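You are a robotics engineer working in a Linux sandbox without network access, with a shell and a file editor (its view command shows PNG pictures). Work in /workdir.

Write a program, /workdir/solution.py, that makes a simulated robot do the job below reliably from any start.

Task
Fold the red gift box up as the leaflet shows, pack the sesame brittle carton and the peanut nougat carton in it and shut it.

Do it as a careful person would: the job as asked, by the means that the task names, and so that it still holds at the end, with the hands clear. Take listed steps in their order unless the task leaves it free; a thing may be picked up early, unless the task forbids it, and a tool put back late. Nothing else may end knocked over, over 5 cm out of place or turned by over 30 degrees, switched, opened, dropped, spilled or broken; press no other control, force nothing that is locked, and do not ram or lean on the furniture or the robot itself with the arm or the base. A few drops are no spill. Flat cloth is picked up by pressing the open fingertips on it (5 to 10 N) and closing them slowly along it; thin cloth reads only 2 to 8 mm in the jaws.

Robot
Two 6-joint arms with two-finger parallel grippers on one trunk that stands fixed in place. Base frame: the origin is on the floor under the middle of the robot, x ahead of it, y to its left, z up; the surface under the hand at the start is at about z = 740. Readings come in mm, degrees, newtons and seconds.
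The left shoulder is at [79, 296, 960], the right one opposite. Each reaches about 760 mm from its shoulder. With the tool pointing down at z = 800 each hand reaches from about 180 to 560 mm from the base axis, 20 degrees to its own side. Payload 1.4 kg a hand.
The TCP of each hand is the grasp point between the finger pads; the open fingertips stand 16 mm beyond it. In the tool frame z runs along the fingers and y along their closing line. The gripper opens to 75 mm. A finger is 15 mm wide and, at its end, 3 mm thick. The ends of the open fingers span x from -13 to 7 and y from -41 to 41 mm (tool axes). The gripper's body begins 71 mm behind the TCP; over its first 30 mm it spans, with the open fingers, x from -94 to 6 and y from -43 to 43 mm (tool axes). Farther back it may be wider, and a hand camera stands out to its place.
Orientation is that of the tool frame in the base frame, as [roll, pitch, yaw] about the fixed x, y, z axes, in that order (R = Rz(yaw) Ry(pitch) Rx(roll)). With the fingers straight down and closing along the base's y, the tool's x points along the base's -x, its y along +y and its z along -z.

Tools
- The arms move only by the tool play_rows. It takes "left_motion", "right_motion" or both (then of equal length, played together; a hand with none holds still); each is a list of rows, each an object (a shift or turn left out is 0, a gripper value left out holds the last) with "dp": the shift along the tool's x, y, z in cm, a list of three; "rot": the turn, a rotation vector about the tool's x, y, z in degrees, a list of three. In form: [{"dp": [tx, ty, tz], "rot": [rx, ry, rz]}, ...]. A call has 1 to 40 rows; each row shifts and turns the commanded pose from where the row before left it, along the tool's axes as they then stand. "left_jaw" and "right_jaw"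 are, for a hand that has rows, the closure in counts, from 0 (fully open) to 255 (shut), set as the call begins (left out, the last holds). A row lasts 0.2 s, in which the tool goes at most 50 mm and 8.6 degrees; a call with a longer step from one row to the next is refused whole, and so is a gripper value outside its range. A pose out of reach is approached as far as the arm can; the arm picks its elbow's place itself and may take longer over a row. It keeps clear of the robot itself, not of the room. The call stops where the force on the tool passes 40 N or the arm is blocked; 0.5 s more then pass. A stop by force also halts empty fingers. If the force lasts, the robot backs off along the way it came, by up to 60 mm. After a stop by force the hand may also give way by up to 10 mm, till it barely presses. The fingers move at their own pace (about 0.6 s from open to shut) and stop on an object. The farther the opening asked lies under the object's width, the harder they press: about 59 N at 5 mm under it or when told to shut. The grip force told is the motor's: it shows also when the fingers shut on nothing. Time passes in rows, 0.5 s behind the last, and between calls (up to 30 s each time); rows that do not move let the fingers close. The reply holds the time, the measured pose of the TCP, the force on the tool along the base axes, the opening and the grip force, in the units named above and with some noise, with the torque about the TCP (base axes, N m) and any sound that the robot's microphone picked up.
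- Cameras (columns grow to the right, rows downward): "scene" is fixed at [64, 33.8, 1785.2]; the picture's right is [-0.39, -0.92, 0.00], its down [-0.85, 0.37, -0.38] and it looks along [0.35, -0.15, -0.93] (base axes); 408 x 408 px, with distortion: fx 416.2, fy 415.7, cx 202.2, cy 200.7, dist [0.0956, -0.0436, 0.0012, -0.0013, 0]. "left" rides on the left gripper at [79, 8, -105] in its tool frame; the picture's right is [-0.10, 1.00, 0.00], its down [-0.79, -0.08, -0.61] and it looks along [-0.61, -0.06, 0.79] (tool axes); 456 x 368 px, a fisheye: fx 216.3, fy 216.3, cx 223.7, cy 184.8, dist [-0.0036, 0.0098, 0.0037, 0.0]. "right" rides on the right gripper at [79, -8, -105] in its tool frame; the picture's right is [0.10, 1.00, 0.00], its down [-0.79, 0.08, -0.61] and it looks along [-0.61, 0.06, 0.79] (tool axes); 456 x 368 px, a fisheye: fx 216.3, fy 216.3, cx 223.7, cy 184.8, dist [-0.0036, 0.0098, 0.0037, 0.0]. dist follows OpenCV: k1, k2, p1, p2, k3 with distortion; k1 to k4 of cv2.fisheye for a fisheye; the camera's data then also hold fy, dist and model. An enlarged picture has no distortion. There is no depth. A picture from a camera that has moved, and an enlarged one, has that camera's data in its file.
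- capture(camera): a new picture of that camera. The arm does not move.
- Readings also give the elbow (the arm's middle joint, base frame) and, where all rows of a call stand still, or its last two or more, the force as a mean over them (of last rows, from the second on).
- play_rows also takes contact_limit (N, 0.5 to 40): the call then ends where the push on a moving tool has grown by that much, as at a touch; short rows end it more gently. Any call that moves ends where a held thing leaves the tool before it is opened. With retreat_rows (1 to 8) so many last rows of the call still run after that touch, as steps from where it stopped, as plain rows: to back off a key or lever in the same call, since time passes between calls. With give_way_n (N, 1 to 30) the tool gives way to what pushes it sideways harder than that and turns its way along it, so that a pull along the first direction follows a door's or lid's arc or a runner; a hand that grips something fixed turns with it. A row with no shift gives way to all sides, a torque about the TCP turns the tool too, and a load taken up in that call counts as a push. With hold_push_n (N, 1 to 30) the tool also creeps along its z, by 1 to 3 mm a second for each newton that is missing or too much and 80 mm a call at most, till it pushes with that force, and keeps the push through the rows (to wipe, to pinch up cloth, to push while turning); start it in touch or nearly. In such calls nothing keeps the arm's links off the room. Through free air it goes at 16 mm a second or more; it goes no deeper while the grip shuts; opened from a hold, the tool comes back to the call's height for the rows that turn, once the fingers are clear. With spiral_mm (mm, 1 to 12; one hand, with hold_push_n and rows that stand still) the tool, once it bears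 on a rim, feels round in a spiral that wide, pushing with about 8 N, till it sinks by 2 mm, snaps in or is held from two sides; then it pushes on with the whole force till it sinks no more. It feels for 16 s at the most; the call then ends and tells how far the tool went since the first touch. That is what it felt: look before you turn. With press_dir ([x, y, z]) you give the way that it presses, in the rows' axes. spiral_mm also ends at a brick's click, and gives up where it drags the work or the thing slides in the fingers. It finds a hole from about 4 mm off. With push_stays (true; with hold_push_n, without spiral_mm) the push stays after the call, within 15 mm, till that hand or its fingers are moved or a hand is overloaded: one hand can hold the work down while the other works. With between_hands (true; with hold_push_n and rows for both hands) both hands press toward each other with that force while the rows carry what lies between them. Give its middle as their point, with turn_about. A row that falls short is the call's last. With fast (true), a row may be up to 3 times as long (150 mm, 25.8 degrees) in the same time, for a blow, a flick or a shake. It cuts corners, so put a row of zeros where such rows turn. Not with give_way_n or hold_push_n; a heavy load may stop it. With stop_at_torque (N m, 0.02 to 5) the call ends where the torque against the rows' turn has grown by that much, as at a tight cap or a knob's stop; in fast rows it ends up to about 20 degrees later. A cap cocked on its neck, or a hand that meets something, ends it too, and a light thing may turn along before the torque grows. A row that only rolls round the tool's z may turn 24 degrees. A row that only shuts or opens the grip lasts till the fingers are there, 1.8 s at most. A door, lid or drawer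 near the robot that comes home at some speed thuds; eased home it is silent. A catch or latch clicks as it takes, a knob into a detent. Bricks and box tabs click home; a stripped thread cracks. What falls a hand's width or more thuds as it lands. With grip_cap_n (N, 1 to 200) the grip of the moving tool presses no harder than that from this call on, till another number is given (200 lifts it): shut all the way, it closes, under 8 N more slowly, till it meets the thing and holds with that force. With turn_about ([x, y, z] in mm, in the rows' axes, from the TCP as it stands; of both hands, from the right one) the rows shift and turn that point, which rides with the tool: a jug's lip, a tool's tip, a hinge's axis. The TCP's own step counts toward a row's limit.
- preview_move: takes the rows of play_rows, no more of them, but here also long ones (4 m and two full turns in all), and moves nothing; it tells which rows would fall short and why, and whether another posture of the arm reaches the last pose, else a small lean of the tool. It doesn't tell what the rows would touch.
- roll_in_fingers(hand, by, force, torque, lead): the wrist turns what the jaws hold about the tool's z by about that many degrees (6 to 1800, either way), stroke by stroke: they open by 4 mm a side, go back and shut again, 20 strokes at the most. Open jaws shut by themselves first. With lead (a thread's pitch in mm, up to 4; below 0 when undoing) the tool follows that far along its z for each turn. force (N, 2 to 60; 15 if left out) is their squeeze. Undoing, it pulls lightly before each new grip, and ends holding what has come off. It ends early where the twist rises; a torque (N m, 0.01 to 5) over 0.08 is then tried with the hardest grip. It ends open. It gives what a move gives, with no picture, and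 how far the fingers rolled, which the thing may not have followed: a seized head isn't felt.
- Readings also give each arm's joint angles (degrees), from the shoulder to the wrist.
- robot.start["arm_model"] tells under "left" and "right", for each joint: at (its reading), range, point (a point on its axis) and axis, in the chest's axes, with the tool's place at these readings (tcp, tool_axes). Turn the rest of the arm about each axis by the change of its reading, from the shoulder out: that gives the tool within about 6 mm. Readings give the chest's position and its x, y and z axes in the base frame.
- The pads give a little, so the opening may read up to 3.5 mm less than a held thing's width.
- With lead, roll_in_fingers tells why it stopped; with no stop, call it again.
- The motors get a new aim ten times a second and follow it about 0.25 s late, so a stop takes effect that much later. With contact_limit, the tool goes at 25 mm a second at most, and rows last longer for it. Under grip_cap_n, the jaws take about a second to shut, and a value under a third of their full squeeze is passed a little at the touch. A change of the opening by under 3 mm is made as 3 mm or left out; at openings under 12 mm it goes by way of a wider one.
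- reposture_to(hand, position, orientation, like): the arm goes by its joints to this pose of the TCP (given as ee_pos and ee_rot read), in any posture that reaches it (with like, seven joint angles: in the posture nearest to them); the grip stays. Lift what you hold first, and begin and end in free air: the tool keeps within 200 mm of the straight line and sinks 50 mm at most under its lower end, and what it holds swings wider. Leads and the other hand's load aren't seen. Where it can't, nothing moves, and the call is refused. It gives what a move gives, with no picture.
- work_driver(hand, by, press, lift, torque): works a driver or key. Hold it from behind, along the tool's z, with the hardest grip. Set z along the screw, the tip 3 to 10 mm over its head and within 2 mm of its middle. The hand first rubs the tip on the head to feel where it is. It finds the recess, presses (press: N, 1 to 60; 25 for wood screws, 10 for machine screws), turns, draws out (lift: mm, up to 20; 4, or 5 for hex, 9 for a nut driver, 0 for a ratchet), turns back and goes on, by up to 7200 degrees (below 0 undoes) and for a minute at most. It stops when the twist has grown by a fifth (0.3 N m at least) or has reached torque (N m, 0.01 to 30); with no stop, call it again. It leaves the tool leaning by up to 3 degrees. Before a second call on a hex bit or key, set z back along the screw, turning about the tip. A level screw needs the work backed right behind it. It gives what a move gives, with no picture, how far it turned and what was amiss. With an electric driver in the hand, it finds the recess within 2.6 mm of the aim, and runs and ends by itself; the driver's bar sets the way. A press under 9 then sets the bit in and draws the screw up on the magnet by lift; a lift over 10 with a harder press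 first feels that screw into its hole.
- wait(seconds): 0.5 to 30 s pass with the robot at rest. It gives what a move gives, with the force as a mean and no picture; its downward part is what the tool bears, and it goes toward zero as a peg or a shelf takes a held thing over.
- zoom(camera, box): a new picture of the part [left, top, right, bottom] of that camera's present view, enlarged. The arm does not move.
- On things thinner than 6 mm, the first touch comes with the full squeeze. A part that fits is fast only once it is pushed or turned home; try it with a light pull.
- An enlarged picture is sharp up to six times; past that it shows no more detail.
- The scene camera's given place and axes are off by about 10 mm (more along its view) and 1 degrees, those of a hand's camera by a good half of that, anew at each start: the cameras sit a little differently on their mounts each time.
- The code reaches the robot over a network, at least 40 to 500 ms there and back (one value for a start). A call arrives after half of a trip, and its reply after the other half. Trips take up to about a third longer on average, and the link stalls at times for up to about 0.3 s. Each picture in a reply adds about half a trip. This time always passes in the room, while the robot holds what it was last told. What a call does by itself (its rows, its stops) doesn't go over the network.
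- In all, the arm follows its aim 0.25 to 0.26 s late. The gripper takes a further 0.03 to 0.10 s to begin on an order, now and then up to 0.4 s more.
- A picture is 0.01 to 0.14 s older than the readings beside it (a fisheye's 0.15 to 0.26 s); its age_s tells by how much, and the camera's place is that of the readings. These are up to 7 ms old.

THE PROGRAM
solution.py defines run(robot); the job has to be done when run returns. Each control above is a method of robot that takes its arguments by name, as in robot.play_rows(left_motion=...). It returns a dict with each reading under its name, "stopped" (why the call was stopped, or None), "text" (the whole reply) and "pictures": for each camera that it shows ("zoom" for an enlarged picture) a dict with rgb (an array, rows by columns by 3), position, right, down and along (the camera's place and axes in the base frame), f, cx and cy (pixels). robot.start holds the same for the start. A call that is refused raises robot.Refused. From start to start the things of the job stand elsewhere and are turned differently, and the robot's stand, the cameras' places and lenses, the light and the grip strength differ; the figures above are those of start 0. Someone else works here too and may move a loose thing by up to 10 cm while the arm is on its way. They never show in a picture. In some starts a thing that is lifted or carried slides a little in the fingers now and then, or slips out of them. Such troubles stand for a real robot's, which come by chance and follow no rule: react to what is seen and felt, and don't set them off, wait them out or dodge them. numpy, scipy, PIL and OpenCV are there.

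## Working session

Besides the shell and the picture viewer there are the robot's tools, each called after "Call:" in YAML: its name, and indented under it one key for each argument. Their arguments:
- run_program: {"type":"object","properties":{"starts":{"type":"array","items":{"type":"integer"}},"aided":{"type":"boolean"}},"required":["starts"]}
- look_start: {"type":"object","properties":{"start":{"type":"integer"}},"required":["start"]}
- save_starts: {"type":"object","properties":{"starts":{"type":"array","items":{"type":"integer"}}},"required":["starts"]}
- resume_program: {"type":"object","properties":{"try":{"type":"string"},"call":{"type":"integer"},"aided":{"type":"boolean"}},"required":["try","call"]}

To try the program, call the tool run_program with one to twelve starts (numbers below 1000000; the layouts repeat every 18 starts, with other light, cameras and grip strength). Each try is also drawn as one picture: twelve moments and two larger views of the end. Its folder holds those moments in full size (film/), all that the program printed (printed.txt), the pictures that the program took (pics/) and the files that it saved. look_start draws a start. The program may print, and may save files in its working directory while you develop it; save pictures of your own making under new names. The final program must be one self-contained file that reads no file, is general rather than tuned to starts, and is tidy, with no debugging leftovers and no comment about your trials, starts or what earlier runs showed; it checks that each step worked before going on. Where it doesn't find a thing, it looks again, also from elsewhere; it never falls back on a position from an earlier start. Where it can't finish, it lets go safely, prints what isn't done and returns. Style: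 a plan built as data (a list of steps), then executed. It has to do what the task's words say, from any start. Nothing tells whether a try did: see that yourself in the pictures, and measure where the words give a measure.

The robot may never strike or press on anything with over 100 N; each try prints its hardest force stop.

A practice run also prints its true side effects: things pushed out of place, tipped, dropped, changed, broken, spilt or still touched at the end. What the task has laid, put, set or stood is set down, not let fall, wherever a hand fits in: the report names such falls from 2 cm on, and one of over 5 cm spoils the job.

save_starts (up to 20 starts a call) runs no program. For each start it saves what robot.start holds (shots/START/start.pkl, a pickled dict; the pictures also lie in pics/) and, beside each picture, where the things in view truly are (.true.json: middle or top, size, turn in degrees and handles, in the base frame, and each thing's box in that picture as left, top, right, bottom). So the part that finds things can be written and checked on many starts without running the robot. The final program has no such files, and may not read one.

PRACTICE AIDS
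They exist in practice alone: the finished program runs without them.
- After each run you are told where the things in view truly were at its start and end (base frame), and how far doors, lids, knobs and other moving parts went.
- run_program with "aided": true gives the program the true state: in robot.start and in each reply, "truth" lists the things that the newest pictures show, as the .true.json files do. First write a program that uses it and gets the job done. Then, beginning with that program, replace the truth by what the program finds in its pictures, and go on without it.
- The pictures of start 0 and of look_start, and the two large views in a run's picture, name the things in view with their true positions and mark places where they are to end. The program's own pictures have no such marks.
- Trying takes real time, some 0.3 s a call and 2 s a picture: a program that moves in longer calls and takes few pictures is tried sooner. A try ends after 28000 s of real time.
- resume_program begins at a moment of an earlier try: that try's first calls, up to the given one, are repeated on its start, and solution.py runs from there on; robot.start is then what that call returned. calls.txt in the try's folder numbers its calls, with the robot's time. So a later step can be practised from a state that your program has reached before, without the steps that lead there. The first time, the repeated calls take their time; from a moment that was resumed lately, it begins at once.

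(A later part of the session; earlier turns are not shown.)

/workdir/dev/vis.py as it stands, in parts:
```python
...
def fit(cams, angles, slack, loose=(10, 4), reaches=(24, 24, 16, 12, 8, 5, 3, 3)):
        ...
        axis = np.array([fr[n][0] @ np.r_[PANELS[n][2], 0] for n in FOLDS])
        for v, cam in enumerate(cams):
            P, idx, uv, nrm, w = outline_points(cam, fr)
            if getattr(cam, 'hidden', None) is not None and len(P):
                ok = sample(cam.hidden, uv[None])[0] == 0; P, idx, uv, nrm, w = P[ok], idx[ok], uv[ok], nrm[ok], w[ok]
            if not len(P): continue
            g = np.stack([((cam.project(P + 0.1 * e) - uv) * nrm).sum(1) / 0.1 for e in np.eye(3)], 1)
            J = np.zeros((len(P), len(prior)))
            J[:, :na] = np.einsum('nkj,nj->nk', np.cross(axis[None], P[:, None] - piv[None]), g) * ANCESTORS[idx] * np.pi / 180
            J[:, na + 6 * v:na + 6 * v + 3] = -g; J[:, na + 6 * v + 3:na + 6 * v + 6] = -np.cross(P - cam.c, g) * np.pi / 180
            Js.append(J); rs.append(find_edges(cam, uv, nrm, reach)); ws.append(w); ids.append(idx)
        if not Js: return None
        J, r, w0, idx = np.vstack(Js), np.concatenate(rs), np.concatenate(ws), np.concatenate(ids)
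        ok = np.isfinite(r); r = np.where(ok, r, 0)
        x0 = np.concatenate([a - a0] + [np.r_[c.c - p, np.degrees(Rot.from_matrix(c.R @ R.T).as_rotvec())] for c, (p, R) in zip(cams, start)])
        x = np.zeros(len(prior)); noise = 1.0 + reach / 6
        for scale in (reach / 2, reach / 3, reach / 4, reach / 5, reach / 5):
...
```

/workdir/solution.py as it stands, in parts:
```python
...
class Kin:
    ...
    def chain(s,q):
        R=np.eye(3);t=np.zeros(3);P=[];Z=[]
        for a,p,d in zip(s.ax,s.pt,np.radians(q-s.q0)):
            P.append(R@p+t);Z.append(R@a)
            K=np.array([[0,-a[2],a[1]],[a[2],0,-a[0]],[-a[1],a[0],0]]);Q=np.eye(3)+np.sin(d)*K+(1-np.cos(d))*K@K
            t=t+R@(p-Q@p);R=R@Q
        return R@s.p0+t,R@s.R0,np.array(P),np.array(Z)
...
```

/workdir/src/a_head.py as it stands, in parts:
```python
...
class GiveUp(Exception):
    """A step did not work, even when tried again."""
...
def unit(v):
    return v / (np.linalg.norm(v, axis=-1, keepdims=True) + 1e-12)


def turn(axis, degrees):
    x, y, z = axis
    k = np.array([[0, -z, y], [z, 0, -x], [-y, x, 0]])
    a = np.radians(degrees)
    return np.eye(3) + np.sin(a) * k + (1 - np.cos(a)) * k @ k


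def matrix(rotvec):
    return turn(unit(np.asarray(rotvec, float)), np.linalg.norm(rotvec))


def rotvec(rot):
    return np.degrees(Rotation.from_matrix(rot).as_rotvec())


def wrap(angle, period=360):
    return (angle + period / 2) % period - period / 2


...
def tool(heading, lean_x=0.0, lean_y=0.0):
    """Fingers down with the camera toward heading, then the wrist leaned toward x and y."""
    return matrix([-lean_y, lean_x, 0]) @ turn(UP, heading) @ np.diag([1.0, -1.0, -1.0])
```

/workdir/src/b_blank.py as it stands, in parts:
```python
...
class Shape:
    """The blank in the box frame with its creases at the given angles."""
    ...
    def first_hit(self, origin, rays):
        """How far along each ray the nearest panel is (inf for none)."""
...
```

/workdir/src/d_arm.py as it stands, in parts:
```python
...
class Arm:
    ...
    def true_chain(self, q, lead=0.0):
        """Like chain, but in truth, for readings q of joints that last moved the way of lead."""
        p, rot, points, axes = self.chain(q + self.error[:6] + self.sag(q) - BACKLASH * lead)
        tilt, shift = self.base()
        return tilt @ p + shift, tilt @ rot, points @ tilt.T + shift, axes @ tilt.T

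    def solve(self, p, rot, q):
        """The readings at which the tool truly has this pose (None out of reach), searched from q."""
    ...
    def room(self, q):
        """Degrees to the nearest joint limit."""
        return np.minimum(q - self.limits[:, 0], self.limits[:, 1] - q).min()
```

View /workdir/pics/m0.png

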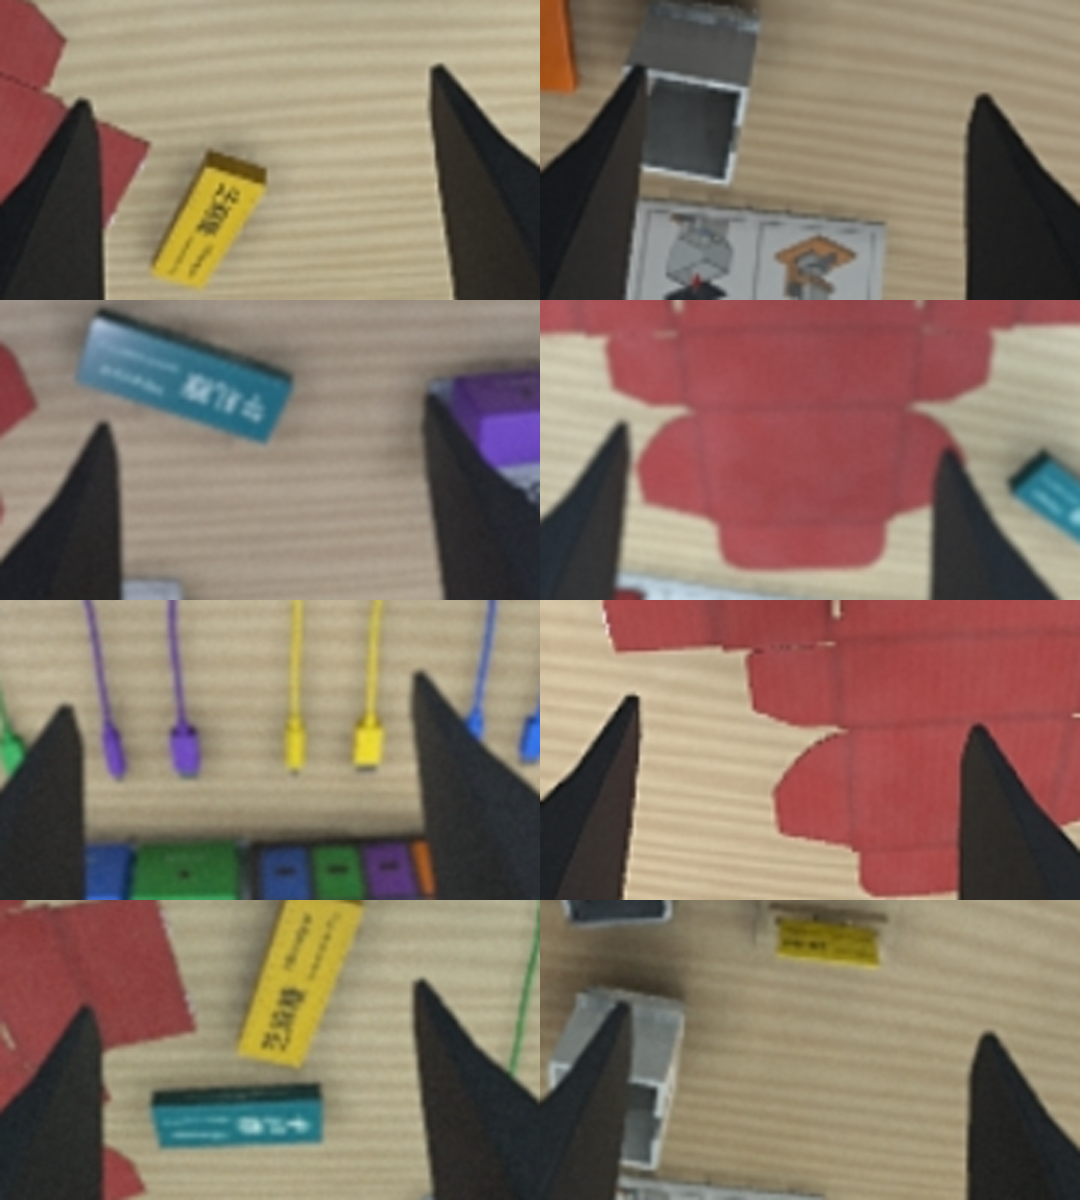

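```bash
cd /workdir/src; cat > c_view.py <<'E'
# ---------------------------------------------------------------- pictures

class View:
    """A picture with its lens and the camera's place and axes (right, down, along)."""

    def __init__(self, picture):
        self.rgb = picture['rgb']
        self.place = np.array(picture['position'], float)
        self.rot = matrix(rotvec(np.array([picture['right'], picture['down'], picture['along']], float).T))
        self.focal = np.array([picture['f'], picture.get('fy', picture['f'])])
        self.centre = np.array([picture['cx'], picture['cy']])
        self.fisheye = picture.get('model') == 'fisheye'
        self.dist = picture.get('dist')
        r, g, b = cv2.GaussianBlur(self.rgb.astype('f4'), (0, 0), 0.6).transpose(2, 0, 1)
        self.red = (r - np.maximum(g, b)) / (r + g + 12) - np.maximum(0, (g - b) / (r + 12) - 0.12)
        self.red_step = r - 1.17 * g
        self.shade = np.log(r + 10)
        dark = (np.maximum(r, np.maximum(g, b)) < 0.5 * np.percentile(r, 85)) & (self.red < 0.14)
        self.dark = cv2.dilate(cv2.morphologyEx(dark.astype('u1'), cv2.MORPH_OPEN, np.ones((3, 3))), np.ones((5, 5)))

    def lens(self, x):
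        """Pixels of points given in the camera's own axes."""
        k = self.dist
        if self.fisheye:
            r = np.hypot(x[..., 0], x[..., 1]) + 1e-9
            t = np.arctan2(r, x[..., 2])
            u = x[..., :2] * (t * np.polyval([k[3], k[2], k[1], k[0], 1], np.minimum(t, 1.4) ** 2) / r)[..., None]
        else:
            u = x[..., :2] / np.maximum(x[..., 2:], 1e-3)
            if k is not None:
                a, b = np.moveaxis(np.clip(u, -1.1, 1.1), -1, 0)
                rr = a * a + b * b
                gain = np.polyval([k[4], k[1], k[0], 1], rr)
                u = np.stack([a * gain + 2 * k[2] * a * b + k[3] * (rr + 2 * a * a),
                              b * gain + 2 * k[3] * a * b + k[2] * (rr + 2 * b * b)], -1)
        return u * self.focal + self.centre

    def project(self, points):
        return self.lens((points - self.place) @ self.rot)

    def rays(self, pixels):
        want = (np.asarray(pixels, float) - self.centre) / self.focal
        u = want.copy()
        for _ in range(5):
            if self.fisheye:
                t = np.linalg.norm(u, axis=-1, keepdims=True) + 1e-9
                x = np.concatenate([u / t * np.sin(t), np.cos(t)], -1)
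            else:
                x = np.concatenate([u, np.ones_like(u[..., :1])], -1)
            u = u + want - (self.lens(x) - self.centre) / self.focal
        return unit(x) @ self.rot.T

    def shows(self, pixels):
        height, width = self.rgb.shape[:2]
        within = (pixels > 3).all(-1) & (pixels < [width - 4, height - 4]).all(-1)
        return within & (np.linalg.norm(pixels - self.centre, axis=-1) < 228) if self.fisheye else within


def sample(image, pixels):
    flat = pixels.reshape(-1, pixels.shape[-2], 2).astype('f4')
    values = cv2.remap(image, flat[..., 0], flat[..., 1], cv2.INTER_LINEAR, borderMode=cv2.BORDER_REPLICATE)
    return values.reshape(pixels.shape[:-1] + image.shape[2:])


def outline_points(view, shape):
    """Points of the blank's edges that show against the background: place, panel, pixel and outward normal."""
    panel = EDGES[:, 0].astype(int)
    rot, shift = shape.rot[panel], shape.shift[panel]
    from_inside = np.einsum('ni,ni->n', view.place - shift, rot[:, :, 2]) > CARD / 2
    points = np.einsum('nij,nj->ni', rot, np.c_[EDGES[:, 1:3], from_inside * CARD]) + shift
    pixels = view.project(points)
    along = view.project(points + np.einsum('nij,nj->ni', rot[:, :, :2], EDGES[:, 3:5])) - pixels
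    normals = unit(np.c_[-along[:, 1], along[:, 0]]) * np.where(from_inside, 1, -1)[:, None]
    keep = np.flatnonzero(view.shows(pixels) & ((points - view.place) @ view.rot[:, 2] > 5))
    for off in (1.5, 4, -2.5):
        if len(keep):
            hit = np.isfinite(shape.first_hit(view.place, view.rays(pixels[keep] + off * normals[keep])))
            keep = keep[hit == (off < 0)]
    if len(keep):
        keep = keep[sample(view.dark, pixels[keep]) == 0]
    weight = np.minimum(1, np.linalg.norm(along[keep], axis=1) * 4 / 3)
    return points[keep], panel[keep], pixels[keep], normals[keep], weight


def find_edges(view, pixels, normals, reach):
    """How far along each normal, within its reach, the picture goes from red to not red (nan where it does not)."""
    span = np.ceil(reach.max()) + 3
    steps = np.arange(-span, span + 0.1, 0.5)
    at = pixels[:, None] + steps[None, :, None] * normals[:, None]
    red, level = np.clip(sample(view.red, at), 0.1, 0.3), sample(view.red_step, at)
    offs, at = steps[6:-6], at[:, 6:-6]
    fall = (level[:, 5:-7] - level[:, 7:-5]) / np.maximum(level[:, 1:-11], 8)
    good = red[:, :-12] + red[:, 2:-10] - red[:, 10:-2] - red[:, 12:] > 0.22
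    good &= view.shows(at) & (sample(view.dark, at) == 0) & (np.abs(offs) <= reach[:, None])
    best = np.argmax(np.where(good, np.minimum(fall, 0.5) - 0.4 * np.abs(offs) / (reach[:, None] + 4), -9), 1)
    rows = np.arange(len(best))
    near = np.clip(best[:, None] + np.arange(-3, 4), 0, len(offs) - 1)
    weight = np.clip(fall[rows[:, None], near], 0, None) ** 2 + 1e-9
    return np.where(good[rows, best], (weight * offs[near]).sum(1) / weight.sum(1), np.nan)


def finger_end(view, outward):
    """The pixel of the dark finger's very end in an enlarged picture; outward is the way that it points."""
    level = cv2.GaussianBlur(view.rgb[..., 0].astype('f4'), (0, 0), 1.0)
    dark = level < 0.6 * np.percentile(level, 3) + 0.4 * np.percentile(level, 45)
    count, labels, stats, _ = cv2.connectedComponentsWithStats(dark.astype('u1'))
    rooted = [i for i in range(1, count) if (labels[-1] == i).any() and not (labels[0] == i).any()]
    if not rooted:
        return None
    pixels = np.argwhere(labels == max(rooted, key=lambda i: stats[i, cv2.CC_STAT_AREA]))[:, ::-1]
    ahead = pixels @ outward
    end = pixels[ahead > ahead.max() - view.focal[0] / 120]
    return end.mean(0) + (ahead.max() - (end @ outward).mean()) * outward


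E
cat > e_belief.py <<'E'
# ---------------------------------------------------------------- what the pictures have shown so far

class Belief:
    """A Kalman filter over the errors of the arms and cameras, the box's place and the angle of each crease."""
    ARM = {'left': slice(0, 18), 'right': slice(18, 36)}
    SCENE, BOX, ANGLES = slice(36, 42), slice(42, 45), slice(45, 45 + len(FOLDS))

    def __init__(self, arms):
        self.arms = arms
        self.mean = vec(ARM_ERROR, ARM_ERROR, np.zeros(9 + len(FOLDS)))
        self.cov = np.diag(vec(ARM_SPREAD, ARM_SPREAD, [15] * 3, [1.2] * 3, 50, 50, 20, [0.3] * len(FOLDS)) ** 2)
        for hand in HANDS:
            arms[hand].error = self.mean[self.ARM[hand]]

    @property
    def origin(self):
        return vec(self.mean[self.BOX][:2], TABLE)

    @property
    def yaw(self):
        return self.mean[self.BOX][2]

    @property
    def shape(self):
        return Shape(self.mean[self.ANGLES])

    def angle(self, fold):
        return self.mean[self.ANGLES][FOLDS.index(fold)]

    def doubt(self, fold):
        i = self.ANGLES.start + FOLDS.index(fold)
        return np.sqrt(self.cov[i, i])

    def to_box(self, point):
        return (point - self.origin) @ turn(UP, self.yaw)

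    def to_room(self, point):
        return point @ turn(UP, self.yaw).T + self.origin

    def assume(self, fold, angle, spread):
        """Forgets a crease's angle and takes this one."""
        i = self.ANGLES.start + FOLDS.index(fold)
        self.cov[i, :] = self.cov[:, i] = 0
        self.mean[i], self.cov[i, i] = angle, spread ** 2

    def loosen(self, mm, degrees, creases=0.0):
        """The box may have been shifted and turned, and its creases bent, by about so much."""
        self.cov[self.BOX, self.BOX] += np.diag([mm, mm, degrees]) ** 2
        self.cov[self.ANGLES, self.ANGLES] += creases ** 2 * np.eye(len(FOLDS))

    def camera(self, shot):
        """A shot's camera in the room: place, axes, and how these shift and turn with the state."""
        jac = np.zeros((6, len(self.mean)))
        if shot.camera == 'scene':
            error = self.mean[self.SCENE]
            jac[:, self.SCENE] = np.eye(6)
            return shot.mount[0] + error[:3], matrix(error[3:]) @ shot.mount[1], jac
        arm = self.arms[shot.camera]
        p, rot, points, axes = arm.true_chain(shot.q, shot.lead)
        given = rot @ shot.mount[1]
        place = p + rot @ shot.mount[0] + given @ arm.error[12:15]
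        part = jac[:, self.ARM[shot.camera]]
        part[:3, :6], part[3:, :6] = np.radians(np.cross(axes, place - points)).T, axes.T
        part[:3, 6:9] = part[3:, 9:12] = np.eye(3)
        part[:3, 9:12] = np.radians(np.cross(np.eye(3), place - points[0])).T
        part[:3, 12:15] = part[3:, 15:18] = given
        return place, given @ matrix(arm.error[15:18]), jac

    def set_view(self, shot, local=np.zeros(6)):
        """Puts the shot's camera into the box frame and tells how it moves there with the state."""
        place, rot, jac = self.camera(shot)
        jac[:2, self.BOX.start:self.BOX.start + 2] = -np.eye(2)
        jac[:, self.BOX.start + 2] = -vec(np.radians(np.cross(UP, place - self.origin)), UP)
        back = turn(UP, -self.yaw)
        shot.place, shot.rot = self.to_box(place) + local[:3], matrix(local[3:]) @ back @ rot
        return np.vstack([back @ jac[:3], back @ jac[3:]])

    def fit(self, shot):
        """Lays the blank's outline on the picture's and learns from it; returns the share of it that matched."""
        size = len(self.mean)
        before = vec(self.mean, np.zeros(6))
        prior = np.diag(vec(np.zeros(size), [shot.play] * 3, [shot.play / 4] * 3) ** 2)
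        prior[:size, :size] = self.cov
        firmness = np.linalg.inv(prior)
        state, share = before.copy(), 0.0
        for widen in (3, 2.5, 1.8, 1.2, 0.7, 0.4, 0.2, 0.1):
            moves = np.c_[self.set_view(shot, state[size:]), np.eye(6)]
            shape = self.shape
            points, panel, pixels, normals, weight = outline_points(shot, shape)
            if len(points) < 10:
                share = 0.0
                break
            pull = np.stack([((shot.project(points + 0.1 * e) - pixels) * normals).sum(1) * 10 for e in np.eye(3)], 1)
            jac = -np.c_[pull, np.radians(np.cross(points - shot.place, pull))] @ moves
            swing = np.cross(shape.axis[None], points[:, None] - shape.pivot[None])
            jac[:, self.ANGLES] = np.radians(np.einsum('nkj,nj->nk', swing, pull)) * CARRIED[panel]
            reach = np.minimum(widen * np.sqrt(((jac @ prior) * jac).sum(1)), 12 * widen) + 2.5
            miss = find_edges(shot, pixels, normals, reach)
            found = np.isfinite(miss)
            miss, step = np.where(found, miss, 0), np.zeros(len(state))
            for scale in (2, 3, 4, 5, 5):
                trust = found * weight / ((1 + ((miss - jac @ step) * scale / reach) ** 2) * (0.6 + reach / 6)) ** 2
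                gained = firmness + jac.T @ (jac * trust[:, None])
                step = np.linalg.solve(gained, jac.T @ (trust * miss) - firmness @ (state - before))
            state += step
            self.mean[:] = state[:size]
            shot.matched = np.bincount(panel, found & (np.abs(miss - jac @ step) < 1), len(NAMES))
            shot.sought = np.bincount(panel, minlength=len(NAMES))
            share = shot.matched.sum() / len(points)
        if share < 0.45:
            self.mean[:] = before[:size]
            self.set_view(shot)
        else:
            self.set_view(shot, state[size:])
            self.cov = np.linalg.inv(gained)[:size, :size]
        return share

    def finger_ray(self, shot, point):
        """The way from a hand's camera to a point of its tool, in the camera's axes."""
        error = self.arms[shot.camera].error
        return unit(((point - shot.mount[0]) @ shot.mount[1] - error[12:15]) @ matrix(error[15:18]))

    def learn_finger(self, shot, point, pixel):
        """Learns from where a known point of the tool shows in its own camera."""
        columns = np.arange(12, 18) + self.ARM[shot.camera].start
        before = self.mean.copy()
        for _ in range(3):
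            expected = shot.lens(self.finger_ray(shot, point))
            jac = np.zeros((2, len(self.mean)))
            for i in columns:
                self.mean[i] += 0.01
                jac[:, i] = (shot.lens(self.finger_ray(shot, point)) - expected) / 0.01
                self.mean[i] -= 0.01
            gain = self.cov @ jac.T @ np.linalg.inv(jac @ self.cov @ jac.T + (shot.focal[0] / 800) ** 2 * np.eye(2))
            self.mean[:] = before + gain @ (pixel - expected + jac @ (self.mean - before))
        self.cov -= gain @ jac @ self.cov


E
cat > f_rig.py <<'E'
# ---------------------------------------------------------------- moving and looking

FINGER_END = np.array([6.0, 1.3, 15.5])      # as the hand's camera sees it; y counts from the finger's inner face


def aim(at, heading, lean=(0, 0), force=(0, 0, 0), point=TIP):
    """A waypoint: the tool's point is at this place and pushes with this force, the tool standing as tool() says."""
    return vec(at, heading, lean, force, point)


class Rig:
    """The robot, moved along waypoints of its fingertips' true places."""

    def __init__(self, robot):
        self.robot, self.reading = robot, robot.start
        chest, axes = np.array(self.reading['chest position']), self.reading['chest axes']
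        self.arms = {hand: Arm(self.reading['arm_model'][hand], chest, axes) for hand in HANDS}
        self.belief = Belief(self.arms)
        self.sent, self.planned, self.force, self.lead, self.mount = {}, {}, {}, {}, {}
        for hand in HANDS:
            self.take_over(hand)
            view, (p, rot) = View(self.reading['pictures'][hand]), self.sent[hand]
            self.mount[hand] = (view.place - p) @ rot, rot.T @ view.rot
        view = View(self.reading['pictures']['scene'])
        self.mount['scene'] = view.place, view.rot

    def call(self, control, **arguments):
        reply = getattr(self.robot, control)(**arguments)
        if 'clock' in reply:
            self.reading = reply
        return reply

    def joints(self, hand):
        return np.array(self.reading[hand + '_joint angles'])[Arm.JOINTS]

    def take_over(self, hand):
        """Goes on from where the hand is read to be."""
        rot = Rotation.from_euler('xyz', self.reading[hand + '_ee_rot'], degrees=True).as_matrix()
        self.sent[hand] = np.array(self.reading[hand + '_ee_pos'], float), rot
        self.planned[hand], self.force[hand], self.lead[hand] = self.joints(hand), np.zeros(3), np.zeros(6)

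    def tip(self, hand, point=TIP):
        """Where a point of the tool truly is, in the room."""
        p, rot, _, _ = self.arms[hand].true_chain(self.joints(hand), self.lead[hand])
        return p + rot @ point

    def natural(self, hand, at):
        """The heading at which this hand's wrist is not rolled."""
        x, y = self.arms[hand].points[0][:2] - at[:2]
        return np.degrees(np.arctan2(y, x)) % 360

    def present(self, hand, point=TIP):
        """The waypoint, in the room, that the hand was last sent to."""
        p, rot, _, _ = self.arms[hand].true_chain(self.planned[hand])
        back = -rot[:, 2]
        lean = unit(back[:2]) * np.degrees(np.arccos(np.clip(back[2], -1, 1)))
        upright = matrix([lean[1], -lean[0], 0]) @ rot
        return aim(p + rot @ point, np.degrees(np.arctan2(upright[1, 0], upright[0, 0])), lean, self.force[hand], point)

    def on_box(self, waypoint):
        """Turns a waypoint of the box frame into one of the room."""
        spin = turn(UP, self.belief.yaw)
        at, heading, lean, force, point = np.split(waypoint, [3, 4, 6, 9])
        return aim(self.belief.to_room(at), heading + self.belief.yaw, spin[:2, :2] @ lean, spin @ force, point)

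    def posture(self, hand, waypoint, near=None):
        rot = tool(*waypoint[3:6])
        near = vec(30, 30, 90, 50, 90, 0) if near is None else near
        return self.arms[hand].solve(waypoint[:3] - rot @ waypoint[9:], rot, near)

    def row(self, hand, waypoint):
        """The row that brings the hand to a waypoint, allowing for its soft and sticking joints."""
        arm = self.arms[hand]
        q = self.posture(hand, waypoint, self.planned[hand])
        if q is None:
            raise GiveUp(f'the {hand} hand cannot reach {np.round(waypoint[:6])}')
        self.lead[hand] = np.clip(self.lead[hand] + (q - self.planned[hand]) / 0.1, -1, 1)
        self.planned[hand], self.force[hand] = q, waypoint[6:9]
        p, rot, points, axes = arm.chain(q)
        torque = np.cross(axes, p + rot @ waypoint[9:] - points) @ waypoint[6:9]
        p, rot, _, _ = arm.chain(q + torque / STIFFNESS + (STICTION + BACKLASH) * self.lead[hand])
        (last_p, last_rot), self.sent[hand] = self.sent[hand], (p, rot)
        return {'dp': ((p - last_p) @ last_rot / 10).tolist(), 'rot': rotvec(last_rot.T @ rot).tolist()}

    def move(self, paths, speed=120, rest=0, jaws=None, **options):
        """Moves each hand of paths through its waypoints (in the room), the hands keeping step."""
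        plans = {hand: [self.present(hand, path[0][9:])] + [w.copy() for w in path] for hand, path in paths.items()}
        stages = max(map(len, plans.values()))
        for hand, plan in plans.items():
            plan += [plan[-1]] * (stages - len(plan))
            for w in plan:
                w[3] = self.natural(hand, w) + wrap(w[3] - self.natural(hand, w))
        kept = [dict(d) for d in (self.sent, self.planned, self.force, self.lead)]
        rows = {hand: [] for hand in plans}
        try:
            for k in range(1, stages):
                changes = [np.split(plan[k] - plan[k - 1], [3, 6, 9]) for plan in plans.values()]
                count = max(max(np.linalg.norm(shift) * 5 / speed, np.linalg.norm(spin) / min(6, speed / 8),
                                np.linalg.norm(force) / 2, 1) for shift, spin, force, _ in changes)
                for t in np.linspace(0, 1, int(np.ceil(count)) + 1)[1:]:
                    for hand, plan in plans.items():
                        rows[hand].append(self.row(hand, plan[k - 1] + t * (plan[k] - plan[k - 1])))
        except GiveUp:
            self.sent, self.planned, self.force, self.lead = kept
            raise
        for hand, opening in (jaws or {}).items():
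            options[hand + '_jaw'] = int(round(255 * (1 - opening / 75)))
        total = len(next(iter(rows.values()))) + rest
        for first in range(0, total, 40):
            motions = {hand + '_motion': (r + [{}] * rest)[first:first + 40] for hand, r in rows.items()}
            reply = self.call('play_rows', **motions, **options)
            if reply['stopped']:
                for hand in HANDS:
                    self.take_over(hand)
                return False
        return True

    def go(self, left=None, right=None, **options):
        """Like move, with waypoints of the box frame."""
        paths = {'left': left, 'right': right}
        return self.move({hand: [self.on_box(w) for w in path] for hand, path in paths.items() if path}, **options)

    def jaws(self, cap=200, **openings):
        self.move({hand: [self.present(hand)] for hand in openings}, jaws=openings, rest=4, grip_cap_n=cap)

    def shot(self, camera, box=None):
        """A new picture, or an enlarged part of one, with what is needed to place its camera."""
        if box is None:
            shot = View(self.call('capture', camera=camera)['pictures'][camera])
        else:
            shot = View(self.call('zoom', camera=camera, box=[int(v) for v in box])['pictures']['zoom'])
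        shot.camera, shot.mount, shot.play = camera, self.mount[camera], 0.3
        if camera in HANDS:
            shot.q, shot.lead = self.joints(camera), self.lead[camera]
            shot.play = 0.5 + 0.15 * np.linalg.norm(self.force[camera])
        return shot

    def learn_fingers(self, hand, whole):
        """Finds the ends of the open fingers in their camera; returns how many it found."""
        found = 0
        for side in (-1, 1):
            point = (FINGER_END + [0, self.reading[hand + '_opening'] / 2, 0]) * [1, side, 1]
            middle = whole.lens(self.belief.finger_ray(whole, point))
            close = self.shot(hand, vec(middle - [38, 34], middle + [38, 34]))
            ends = [close.lens(self.belief.finger_ray(close, point + [ahead, 0, 0])) for ahead in (0, 1)]
            pixel = finger_end(close, unit(ends[1] - ends[0]))
            if pixel is not None and np.linalg.norm(pixel - ends[0]) < close.focal[0] / 7:
                self.belief.learn_finger(close, point, pixel)
                found += 1
        return found


E
cat > ../dev/dev.py <<'E'
import pickle,base64,zlib,time
np.set_printoptions(precision=1,suppress=True,linewidth=200)
TRUTH={};FRESH=[];CALLS=[0];SHOTS=[]
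def tname(n):
    n=n.replace('red gift box ','').replace(' wall top',' top').replace(' wall','').replace('lid wing','wing').replace(' flap','');return n
def note(r):
    if 'truth' in r:
        FRESH[:]=[tname(t['name']) for t in r['truth']]
        for t in r['truth']: TRUTH[tname(t['name'])]=t
_call=Rig.call
def call(self,control,**kw):
    r=_call(self,control,**kw);note(r);CALLS[0]+=1
    if control=='play_rows':
        extra=[l for l in r['text'].split('\n') if l and not l.startswith(('left_','right_','clock','chest','left joints','right joints','stops so far'))]
        if extra or r['stopped']: print('   >>',CALLS[0],r['stopped'],[e[:200] for e in extra])
    return r
Rig.call=call
def short(n): return ''.join(w[0] for w in n.split()) if ' ' in n else n
def tangles(): return ' '.join(short(n)+'=%.1f'%TRUTH[n]['now'] for n in FOLDS if n in FRESH and abs(TRUTH[n]['now'])>0.7)
def bangles(b): return ' '.join(short(n)+'=%.1f(%.1f)'%(b.angle(n),b.doubt(n)) for n in FOLDS if abs(b.angle(n))>1.5)
def tbox():
    t=TRUTH.get('red gift box');return t and (t['centre'],t['yaw'],t['tilt'])
def now(n): return TRUTH[n]['now'] if n in FRESH else np.nan
_fit=Belief.fit
def fit(self,shot):
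    m,c=self.mean.copy(),self.cov.copy()
    s=_fit(self,shot)
    SHOTS.append(dict(call=CALLS[0],camera=shot.camera,mount=shot.mount,play=shot.play,q=getattr(shot,'q',None),lead=getattr(shot,'lead',None),m0=m,c0=c,m1=self.mean.copy(),share=s,place=shot.place,rot=shot.rot,truth={n:TRUTH[n].get('now') for n in FRESH}))
    return s
Belief.fit=fit
def checkpoint(obj,name):
    rig=getattr(obj,'rig',obj);robot,reading=rig.robot,rig.reading;rig.robot=None;rig.reading={k:v for k,v in reading.items() if k!='pictures'}
    flat=lambda o:{k:v for k,v in o.__dict__.items() if k not in('rig','belief','arms')}
    pickle.dump(dict(calls=CALLS[0],rig=flat(rig),belief=flat(rig.belief),arms={h:flat(a) for h,a in rig.arms.items()},job=flat(obj) if obj is not rig else {},truth=TRUTH),open('ck_%s.pkl'%name,'wb'))
    rig.robot,rig.reading=robot,reading
    print('CHECKPOINT',name,'call',CALLS[0],'t=%.0f'%reading['clock'])
def restore(robot):
    d=pickle.loads(zlib.decompress(base64.b64decode(STATE)))
    rig=Rig.__new__(Rig);rig.__dict__.update(d['rig']);rig.robot=robot;rig.arms={}
    for h in HANDS: a=rig.arms[h]=Arm.__new__(Arm);a.__dict__.update(d['arms'][h])
    b=rig.belief=Belief.__new__(Belief);b.__dict__.update(d['belief']);b.arms=rig.arms
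    for h in HANDS: rig.arms[h].error=b.mean[b.ARM[h]]
    CALLS[0]=d['calls'];TRUTH.update(d['truth']);note(robot.start)
    return rig,d['job']
def dump(rig): pickle.dump((SHOTS,{h:a.__dict__ for h,a in rig.arms.items()}),open('shots.pkl','wb'))
E
cat > ../build.py <<'E'
import sys,glob,base64,zlib
# build.py EXPERIMENT [checkpoint.pkl]
s=''.join(open(f).read() for f in sorted(glob.glob('/workdir/src/[a-y]_*.py')))
if sys.argv[1]=='final': s+=open('/workdir/src/z_run.py').read()
else:
    s+=open('/workdir/dev/dev.py').read()
    s+='STATE=%r\n'%(base64.b64encode(zlib.compress(open(sys.argv[2],'rb').read())) if len(sys.argv)>2 else None)
    s+=open('/workdir/dev/%s.py'%sys.argv[1]).read()
compile(s,'solution.py','exec');open('/workdir/solution.py','w').write(s)
E
cat > ../dev/f1.py <<'E'
def run(robot):
    note(robot.start);g=Rig(robot);b=g.belief
    t=TRUTH['red gift box'];b.mean[b.BOX]=[*t['centre'][:2],t['yaw']];b.cov[b.BOX,b.BOX]=np.diag([1,1,.5])
    c=b.origin
    park={'left':aim([300,260,930],180),'right':aim([300,-260,930],180)}
    g.move({h:[park[h]] for h in HANDS},jaws={h:75 for h in HANDS})
    for h,s in(('left',1),('right',-1)):
        for k,(d,hd,ln) in enumerate([((-40,40,150),-20,(0,0)),((-60,60,110),-80,(0,20)),((-50,0,110),30,(-20,0)),((0,30,100),-40,(-20,25)),((-70,-30,120),10,(10,-15)),((-20,0,90),-100,(-20,0))]):
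            g.move({h:[aim(c+vec(d)*[1,s,1],180+s*hd,vec(ln)*[1,s])]},rest=1)
            shot=g.shot(h)
            if k==0: print('fingers',g.learn_fingers(h,shot))
            m=b.mean.copy();p=g.tip(h);sh=b.fit(shot)
            print(h,'%.2f'%sh,shot.sought.sum(),'tip moved',g.tip(h)-p,b.mean[b.BOX])
            if k in(3,5): print('fingers',g.learn_fingers(h,shot),g.tip(h)-p)
        print(g.arms[h].error)
        g.move({h:[park[h]]})
    checkpoint(g,'cal');dump(g)
E
cd ..; python3 build.py f1
```

```text
(no output)
```

Call:
run_program:
  starts: [14,1]
  aided: true

```text
start 14: the program crashed; ended at 19 s after 13 calls; force stops 0; side effects: none; picture: runs/015_start14/film.png
truly, at the start (base frame, mm): red gift box middle [423.0, 9.0, 741.0], turned -83.0 degrees; sesame brittle carton middle [407.0, 272.0, 749.0], turned 161.0 degrees; red gift box inside top [427.0, 9.0, 742.0], turned -83.0 degrees; peanut nougat carton middle [515.0, 231.0, 749.0], turned -90.0 degrees; price ticket middle [436.0, -440.0, 768.0], turned -90.0 degrees; ticket rest middle [435.0, -440.0, 749.0], turned -90.0 degrees; catch cup middle [385.0, -549.0, 757.0], turned -82.0 degrees; wheel housing middle [515.0, -540.0, 783.0], turned -96.0 degrees; red gift box left inner wall middle [403.0, 177.0, 741.0], turned to 0.0 degrees (shut 90.0, open 0.0); red gift box left wall top middle [406.0, 147.0, 741.0], turned to 0.0 degrees (shut 90.0, open 0.0); red gift box left front ear middle [331.0, 98.0, 741.0], turned to -0.0 degrees (shut 90.0, open 0.0); red gift box left outer wall middle [410.0, 116.0, 741.0], turned to -0.0 degrees (shut 90.0, open 0.0); green lead middle [422.0, 440.0, 742.0]; dispenser stand middle [483.0, -680.0, 790.0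], turned -90.0 degrees; red gift box left back ear middle [491.0, 117.0, 741.0], turned to 0.0 degrees (shut 90.0, open 0.0); red gift box front wall middle [342.0, -1.0, 741.0], turned to 0.0 degrees (shut 90.0, open 0.0)
truly, at the end (base frame, mm): red gift box middle [423.0, 9.0, 741.0], turned -83.0 degrees; sesame brittle carton middle [407.0, 272.0, 749.0], turned 161.0 degrees; red gift box inside top [427.0, 9.0, 742.0], turned -83.0 degrees; peanut nougat carton middle [515.0, 231.0, 749.0], turned -90.0 degrees; red gift box left outer wall middle [410.0, 116.0, 741.0], turned to -0.0 degrees (shut 90.0, open 0.0); red gift box back wall middle [505.0, 19.0, 741.0], turned to -0.0 degrees (shut 90.0, open 0.0); red gift box front wall middle [342.0, -1.0, 741.0], turned to 0.0 degrees (shut 90.0, open 0.0); red gift box left back ear middle [491.0, 117.0, 741.0], turned to 0.0 degrees (shut 90.0, open 0.0); red gift box left wall top middle [406.0, 147.0, 741.0], turned to 0.0 degrees (shut 90.0, open 0.0); red gift box left front ear middle [331.0, 98.0, 741.0], turned to -0.0 degrees (shut 90.0, open 0.0); red gift box left inner wall middle [403.0, 177.0, 741.0], turned to 0.0 degrees (shut 90.0, open 0.0); red gift box right outer wall middle [436.0, -98.0, 741.0], turned to -0.0 degrees (shut 90.0, open 0.0); red gift box right back ear middle [516.0, -80.0, 741.0], turned to 0.0 degrees (shut 90.0, open 0.0); red gift box right front ear middle [355.0, -100.0, 741.0], turned to -0.0 degrees (shut 90.0, open 0.0); red gift box lid middle [586.0, 29.0, 741.0], turned to -0.0 degrees (shut 90.0, open 0.0); red gift box left lid wing middle [576.0, 120.0, 741.0], turned to 0.0 degrees (shut 90.0, open 0.0)
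truly, parts that move: red gift box left inner wall turns from 90 (shut) to 0 (open) degrees: 0 at the start, 0 to 0 on the way, 0 at the end; red gift box left wall top turns from 90 (shut) to 0 (open) degrees: 0 at the start, 0 to 0 on the way, 0 at the end; red gift box left front ear turns from 90 (shut) to 0 (open) degrees: -0 at the start, -0 to -0 on the way, -0 at the end; red gift box left outer wall turns from 90 (shut) to 0 (open) degrees: -0 at the start, -0 to -0 on the way, -0 at the end; red gift box left back ear turns from 90 (shut) to 0 (open) degrees: 0 at the start, 0 to 0 on the way, 0 at the end; red gift box front wall turns from 90 (shut) to 0 (open) degrees: 0 at the start, 0 to 0 on the way, 0 at the end; red gift box right front ear turns from 90 (shut) to 0 (open) degrees: -0 at the start, -0 to -0 on the way, -0 at the end; red gift box right inner wall turns from 90 (shut) to 0 (open) degrees: 0 at the start, 0 to 0 on the way, 0 at the end
fingers 2
left 1.00 239 tip moved [ 0.7 -8.4  2.6] [423.    9.  -83.1]
left 1.00 234 tip moved [ 1.1  0.9 -0.2] [423.    9.  -82.8]
left 1.00 262 tip moved [-1.1 -0.3 -0.3] [423.    9.  -82.9]
left 1.00 220 tip moved [-0.1  0.5 -0.2] [423.   9. -83.]
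fingers 2 [-0.2  0.6 -0.1]
Traceback (most recent call last):
  File "solution.py", line 702, in run
    g.move({h:[aim(c+vec(d)*[1,s,1],180+s*hd,vec(ln)*[1,s])]},rest=1)
    ~~~~~~^^^^^^^^^^^^^^^^^^^^^^^^^^^^^^^^^^^^^^^^^^^^^^^^^^^^^^^^^^^
  File "solution.py", line 597, in move
    rows[hand].append(self.row(hand, plan[k - 1] + t * (plan[k] - plan[k - 1])))
                      ~~~~~~~~^^^^^^^^^^^^^^^^^^^^^^^^^^^^^^^^^^^^^^^^^^^^^^^^^
  File "solution.py", line 571, in row
    raise GiveUp(f'the {hand} hand cannot reach {np.round(waypoint[:6])}')
<run_path>.GiveUp: the left hand cannot reach [370.  -6. 855. 178.   2.  -5.]

start 1: the program ran to its end; ended at 70 s after 39 calls; force stops 0; side effects: none; picture: runs/015_start1/film.png
truly, at the start (base frame, mm): red gift box middle [292.0, -57.0, 741.0], turned -81.0 degrees; sesame brittle carton middle [280.0, 253.0, 749.0], turned -171.0 degrees; red gift box inside top [296.0, -56.0, 742.0], turned -81.0 degrees; peanut nougat carton middle [453.0, 182.0, 749.0], turned -118.0 degrees; green round plug middle [392.0, 368.0, 746.0], turned -90.0 degrees; red gift box front wall middle [211.0, -70.0, 741.0], turned to 0.0 degrees (shut 90.0, open 0.0); red gift box left inner wall middle [265.0, 110.0, 741.0], turned to 0.0 degrees (shut 90.0, open 0.0); red gift box left back ear middle [356.0, 54.0, 741.0], turned to 0.0 degrees (shut 90.0, open 0.0); red gift box left lid wing middle [440.0, 60.0, 741.0], turned to 0.0 degrees (shut 90.0, open 0.0); red gift box right outer wall middle [309.0, -163.0, 741.0], turned to -0.0 degrees (shut 90.0, open 0.0); red gift box right front ear middle [228.0, -168.0, 741.0], turned to -0.0 degrees (shut 90.0, open 0.0); red gift box back wall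 middle [373.0, -44.0, 741.0], turned to -0.0 degrees (shut 90.0, open 0.0); green flat plug middle [391.0, 412.0, 745.0], turned -90.0 degrees; red gift box left wall top middle [270.0, 80.0, 741.0], turned to 0.0 degrees (shut 90.0, open 0.0); red gift box left outer wall middle [275.0, 49.0, 741.0], turned to -0.0 degrees (shut 90.0, open 0.0); red gift box left front ear middle [196.0, 28.0, 741.0], turned to -0.0 degrees (shut 90.0, open 0.0)
truly, at the end (base frame, mm): red gift box middle [292.0, -57.0, 741.0], turned -81.0 degrees; sesame brittle carton middle [280.0, 253.0, 749.0], turned -171.0 degrees; red gift box inside top [296.0, -56.0, 742.0], turned -81.0 degrees; peanut nougat carton middle [453.0, 182.0, 749.0], turned -118.0 degrees; green round plug middle [392.0, 368.0, 746.0], turned -90.0 degrees; red gift box right inner wall middle [319.0, -224.0, 741.0], turned to 0.0 degrees (shut 90.0, open 0.0); red gift box right wall top middle [314.0, -194.0, 741.0], turned to 0.0 degrees (shut 90.0, open 0.0); green flat plug middle [391.0, 412.0, 745.0], turned -90.0 degrees; red gift box right outer wall middle [309.0, -163.0, 741.0], turned to -0.0 degrees (shut 90.0, open 0.0); green lead middle [272.0, 390.0, 742.0]; red gift box right front ear middle [228.0, -168.0, 741.0], turned to -0.0 degrees (shut 90.0, open 0.0); red gift box left inner wall middle [265.0, 110.0, 741.0], turned to 0.0 degrees (shut 90.0, open 0.0); red gift box right back ear middle [388.0, -142.0, 741.0], turned to 0.0 degrees (shut 90.0, open 0.0); red gift box left wall top middle [270.0, 80.0, 741.0], turned to 0.0 degrees (shut 90.0, open 0.0); red gift box left back ear middle [356.0, 54.0, 741.0], turned to 0.0 degrees (shut 90.0, open 0.0); red gift box left lid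 wing middle [440.0, 60.0, 741.0], turned to 0.0 degrees (shut 90.0, open 0.0)
truly, parts that move: red gift box front wall turns from 90 (shut) to 0 (open) degrees: 0 at the start, 0 to 0 on the way, 0 at the end; red gift box left inner wall turns from 90 (shut) to 0 (open) degrees: 0 at the start, 0 to 0 on the way, 0 at the end; red gift box left back ear turns from 90 (shut) to 0 (open) degrees: 0 at the start, 0 to 0 on the way, 0 at the end; red gift box left lid wing turns from 90 (shut) to 0 (open) degrees: 0 at the start, 0 to 0 on the way, 0 at the end; red gift box right outer wall turns from 90 (shut) to 0 (open) degrees: -0 at the start, -0 to -0 on the way, -0 at the end; red gift box right front ear turns from 90 (shut) to 0 (open) degrees: -0 at the start, -0 to -0 on the way, -0 at the end; red gift box back wall turns from 90 (shut) to 0 (open) degrees: -0 at the start, -0 to -0 on the way, -0 at the end; red gift box left wall top turns from 90 (shut) to 0 (open) degrees: 0 at the start, 0 to 0 on the way, 0 at the end
fingers 2
left 1.00 217 tip moved [14.1 20.6  4. ] [291.9 -57.  -80.9]
left 1.00 230 tip moved [ 0.4  1.1 -3.1] [291.9 -57.  -80.6]
left 0.88 233 tip moved [-1.1 -0.2 -1. ] [291.9 -57.  -80.6]
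left 1.00 233 tip moved [-0.4 -0.  -0.4] [291.9 -57.  -80.6]
fingers 2 [-0.5  0.1 -0.3]
   >> 14 None ['left hand out of reach, approached as far as the arm can: row 11 (row 11: the arm would meet the other arm; short by 8.0 mm and 6.0 degrees)']
left 1.00 201 tip moved [ 0.4 -0.2  0.3] [291.9 -57.  -80.7]
left 0.98 180 tip moved [-0.   0.2 -0.2] [291.9 -57.  -80.7]
fingers 2 [-0.1  0.3 -0.2]
[ 0.  -0.3  0.4  6.2  0.4 -0.  29.7 -4.4 -1.4  0.1 -0.9  0.  -4.2 -3.9 -7.5 -0.6  0.   0.3]
fingers 2
right 1.00 239 tip moved [2.2 1.7 1.7] [291.9 -57.  -80.8]
right 0.99 262 tip moved [ 0.7 -0.6 -0.1] [291.9 -57.  -80.8]
right 0.97 198 tip moved [-0.2 -1.1 -1.3] [291.9 -57.  -80.6]
right 0.99 231 tip moved [-0.4  0.2 -0.6] [291.9 -57.  -80.6]
fingers 2 [-0.4  0.1 -0.6]
right 0.98 197 tip moved [0.6 0.1 0.2] [291.9 -57.  -80.5]
right 1.00 235 tip moved [-0.4  0.1 -0.3] [291.9 -57.  -80.5]
fingers 2 [-0.5  0.1 -0.2]
[-0.4 -0.1  0.6 -0.6 -0.7 -2.9  2.7  3.2  3.5 -0.3 -0.8 -0.   0.5 -7.9 -9.1  0.  -0.2 -0.3]
CHECKPOINT cal call 39 t=70
```

```bash
cd /workdir; cat >> dev/dev.py <<'E'
PARK={'left':aim([300,280,930],180),'right':aim([300,-280,930],180)}
def quick_cal(robot):
    note(robot.start);g=Rig(robot);b=g.belief
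    t=TRUTH['red gift box'];b.mean[b.BOX]=[*t['centre'][:2],t['yaw']];b.cov[b.BOX,b.BOX]=np.diag([1,1,.5])
    c=b.origin
    g.move({h:[PARK[h]] for h in HANDS},jaws={h:75 for h in HANDS})
    for h,s in(('left',1),('right',-1)):
        for k,(d,hd,ln) in enumerate([((-40,40,150),-20,(0,0)),((-60,60,110),-80,(0,20)),((-50,0,110),30,(-20,0)),((0,30,100),-40,(-20,25))]):
            g.move({h:[aim(c+vec(d)*[1,s,1],180+s*hd,vec(ln)*[1,s])]},rest=1)
            shot=g.shot(h)
            if k==0: g.learn_fingers(h,shot)
            b.fit(shot)
        g.learn_fingers(h,shot)
        g.move({h:[PARK[h]]})
    return g
E
cat > dev/f2.py <<'E'
def run(robot):
    g=quick_cal(robot);b=g.belief;checkpoint(g,'cal')
    tip=lambda h,p=TIP:b.to_box(g.tip(h,p))
    hold=lambda z,f=(0,0,0):aim([45,25,z],-60,(35,0),f)
    g.go(right=[hold(60),hold(10)],left=[aim([-45,-125,80],180,(0,0))],jaws={'left':0,'right':0})
    g.go(right=[hold(1),hold(1,(0,0,-5))],speed=20);print('hold z',tip('right'))
    g.go(right=[hold(1,(0,0,-20))],speed=20);print('hold z',tip('right'))
    x=-45
    for kind,lean,D,N in [('A',8,3,6),('A',8,3,6),('A',0,3,6),('A',16,3,6),('A',8,3,10),('A',8,1.5,4),('B',-4,3,6),('B',-4,3,6),('B',-4,3,10),('B',-10,3,6),('B',-4,1.5,4),('B',-4,5,12)]:
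        pt=vec(4.5,0,16) if kind=='A' else vec(4.5,37.5,16)
        if kind=='B' and (tool(180)@pt)[1]>0: pt[1]*=-1
        e=-111.8-(3 if kind=='A' else 0)
        W=lambda y,z,f=(0,0,0):aim([x,y,z],180,(0,lean),f,pt)
        g.go(left=[W(e-3,25)],right=[hold(1,(0,0,-20))],jaws={'left':0 if kind=='A' else 75})
        g.go(left=[W(e-3,8)],rest=1);b.loosen(1,.5,.3);b.fit(g.shot('left'))
        g.go(left=[W(e-3,0),W(e-3,-.5,(0,0,-D))],speed=15);p0=tip('left',pt)
        g.go(left=[W(e+1,-.5,(0,N+D,-D)),W(e+1,-.5,(0,N,-D/2))],right=[hold(1,(0,-N*.6,-20))],speed=15);p1=tip('left',pt)
        g.go(left=[W(e+1,3,(0,N,1)),W(e+2,11,(0,N,1))],speed=10);p2=tip('left',pt);a=now('front')
        g.go(left=[W(e-6,13),W(e-10,25)],right=[hold(1,(0,0,-20))],speed=50)
        print(kind,lean,D,N,p0,p1,p2,'angle',a,'rest',now('front'),tbox())
        if now('front')>2: g.go(left=[W(-100,25),W(-100,2,(0,0,-3)),W(-100,25)],speed=50);print('flattened',now('front'))
    dump(g)
E
python3 build.py f2
```

```text
(no output)
```

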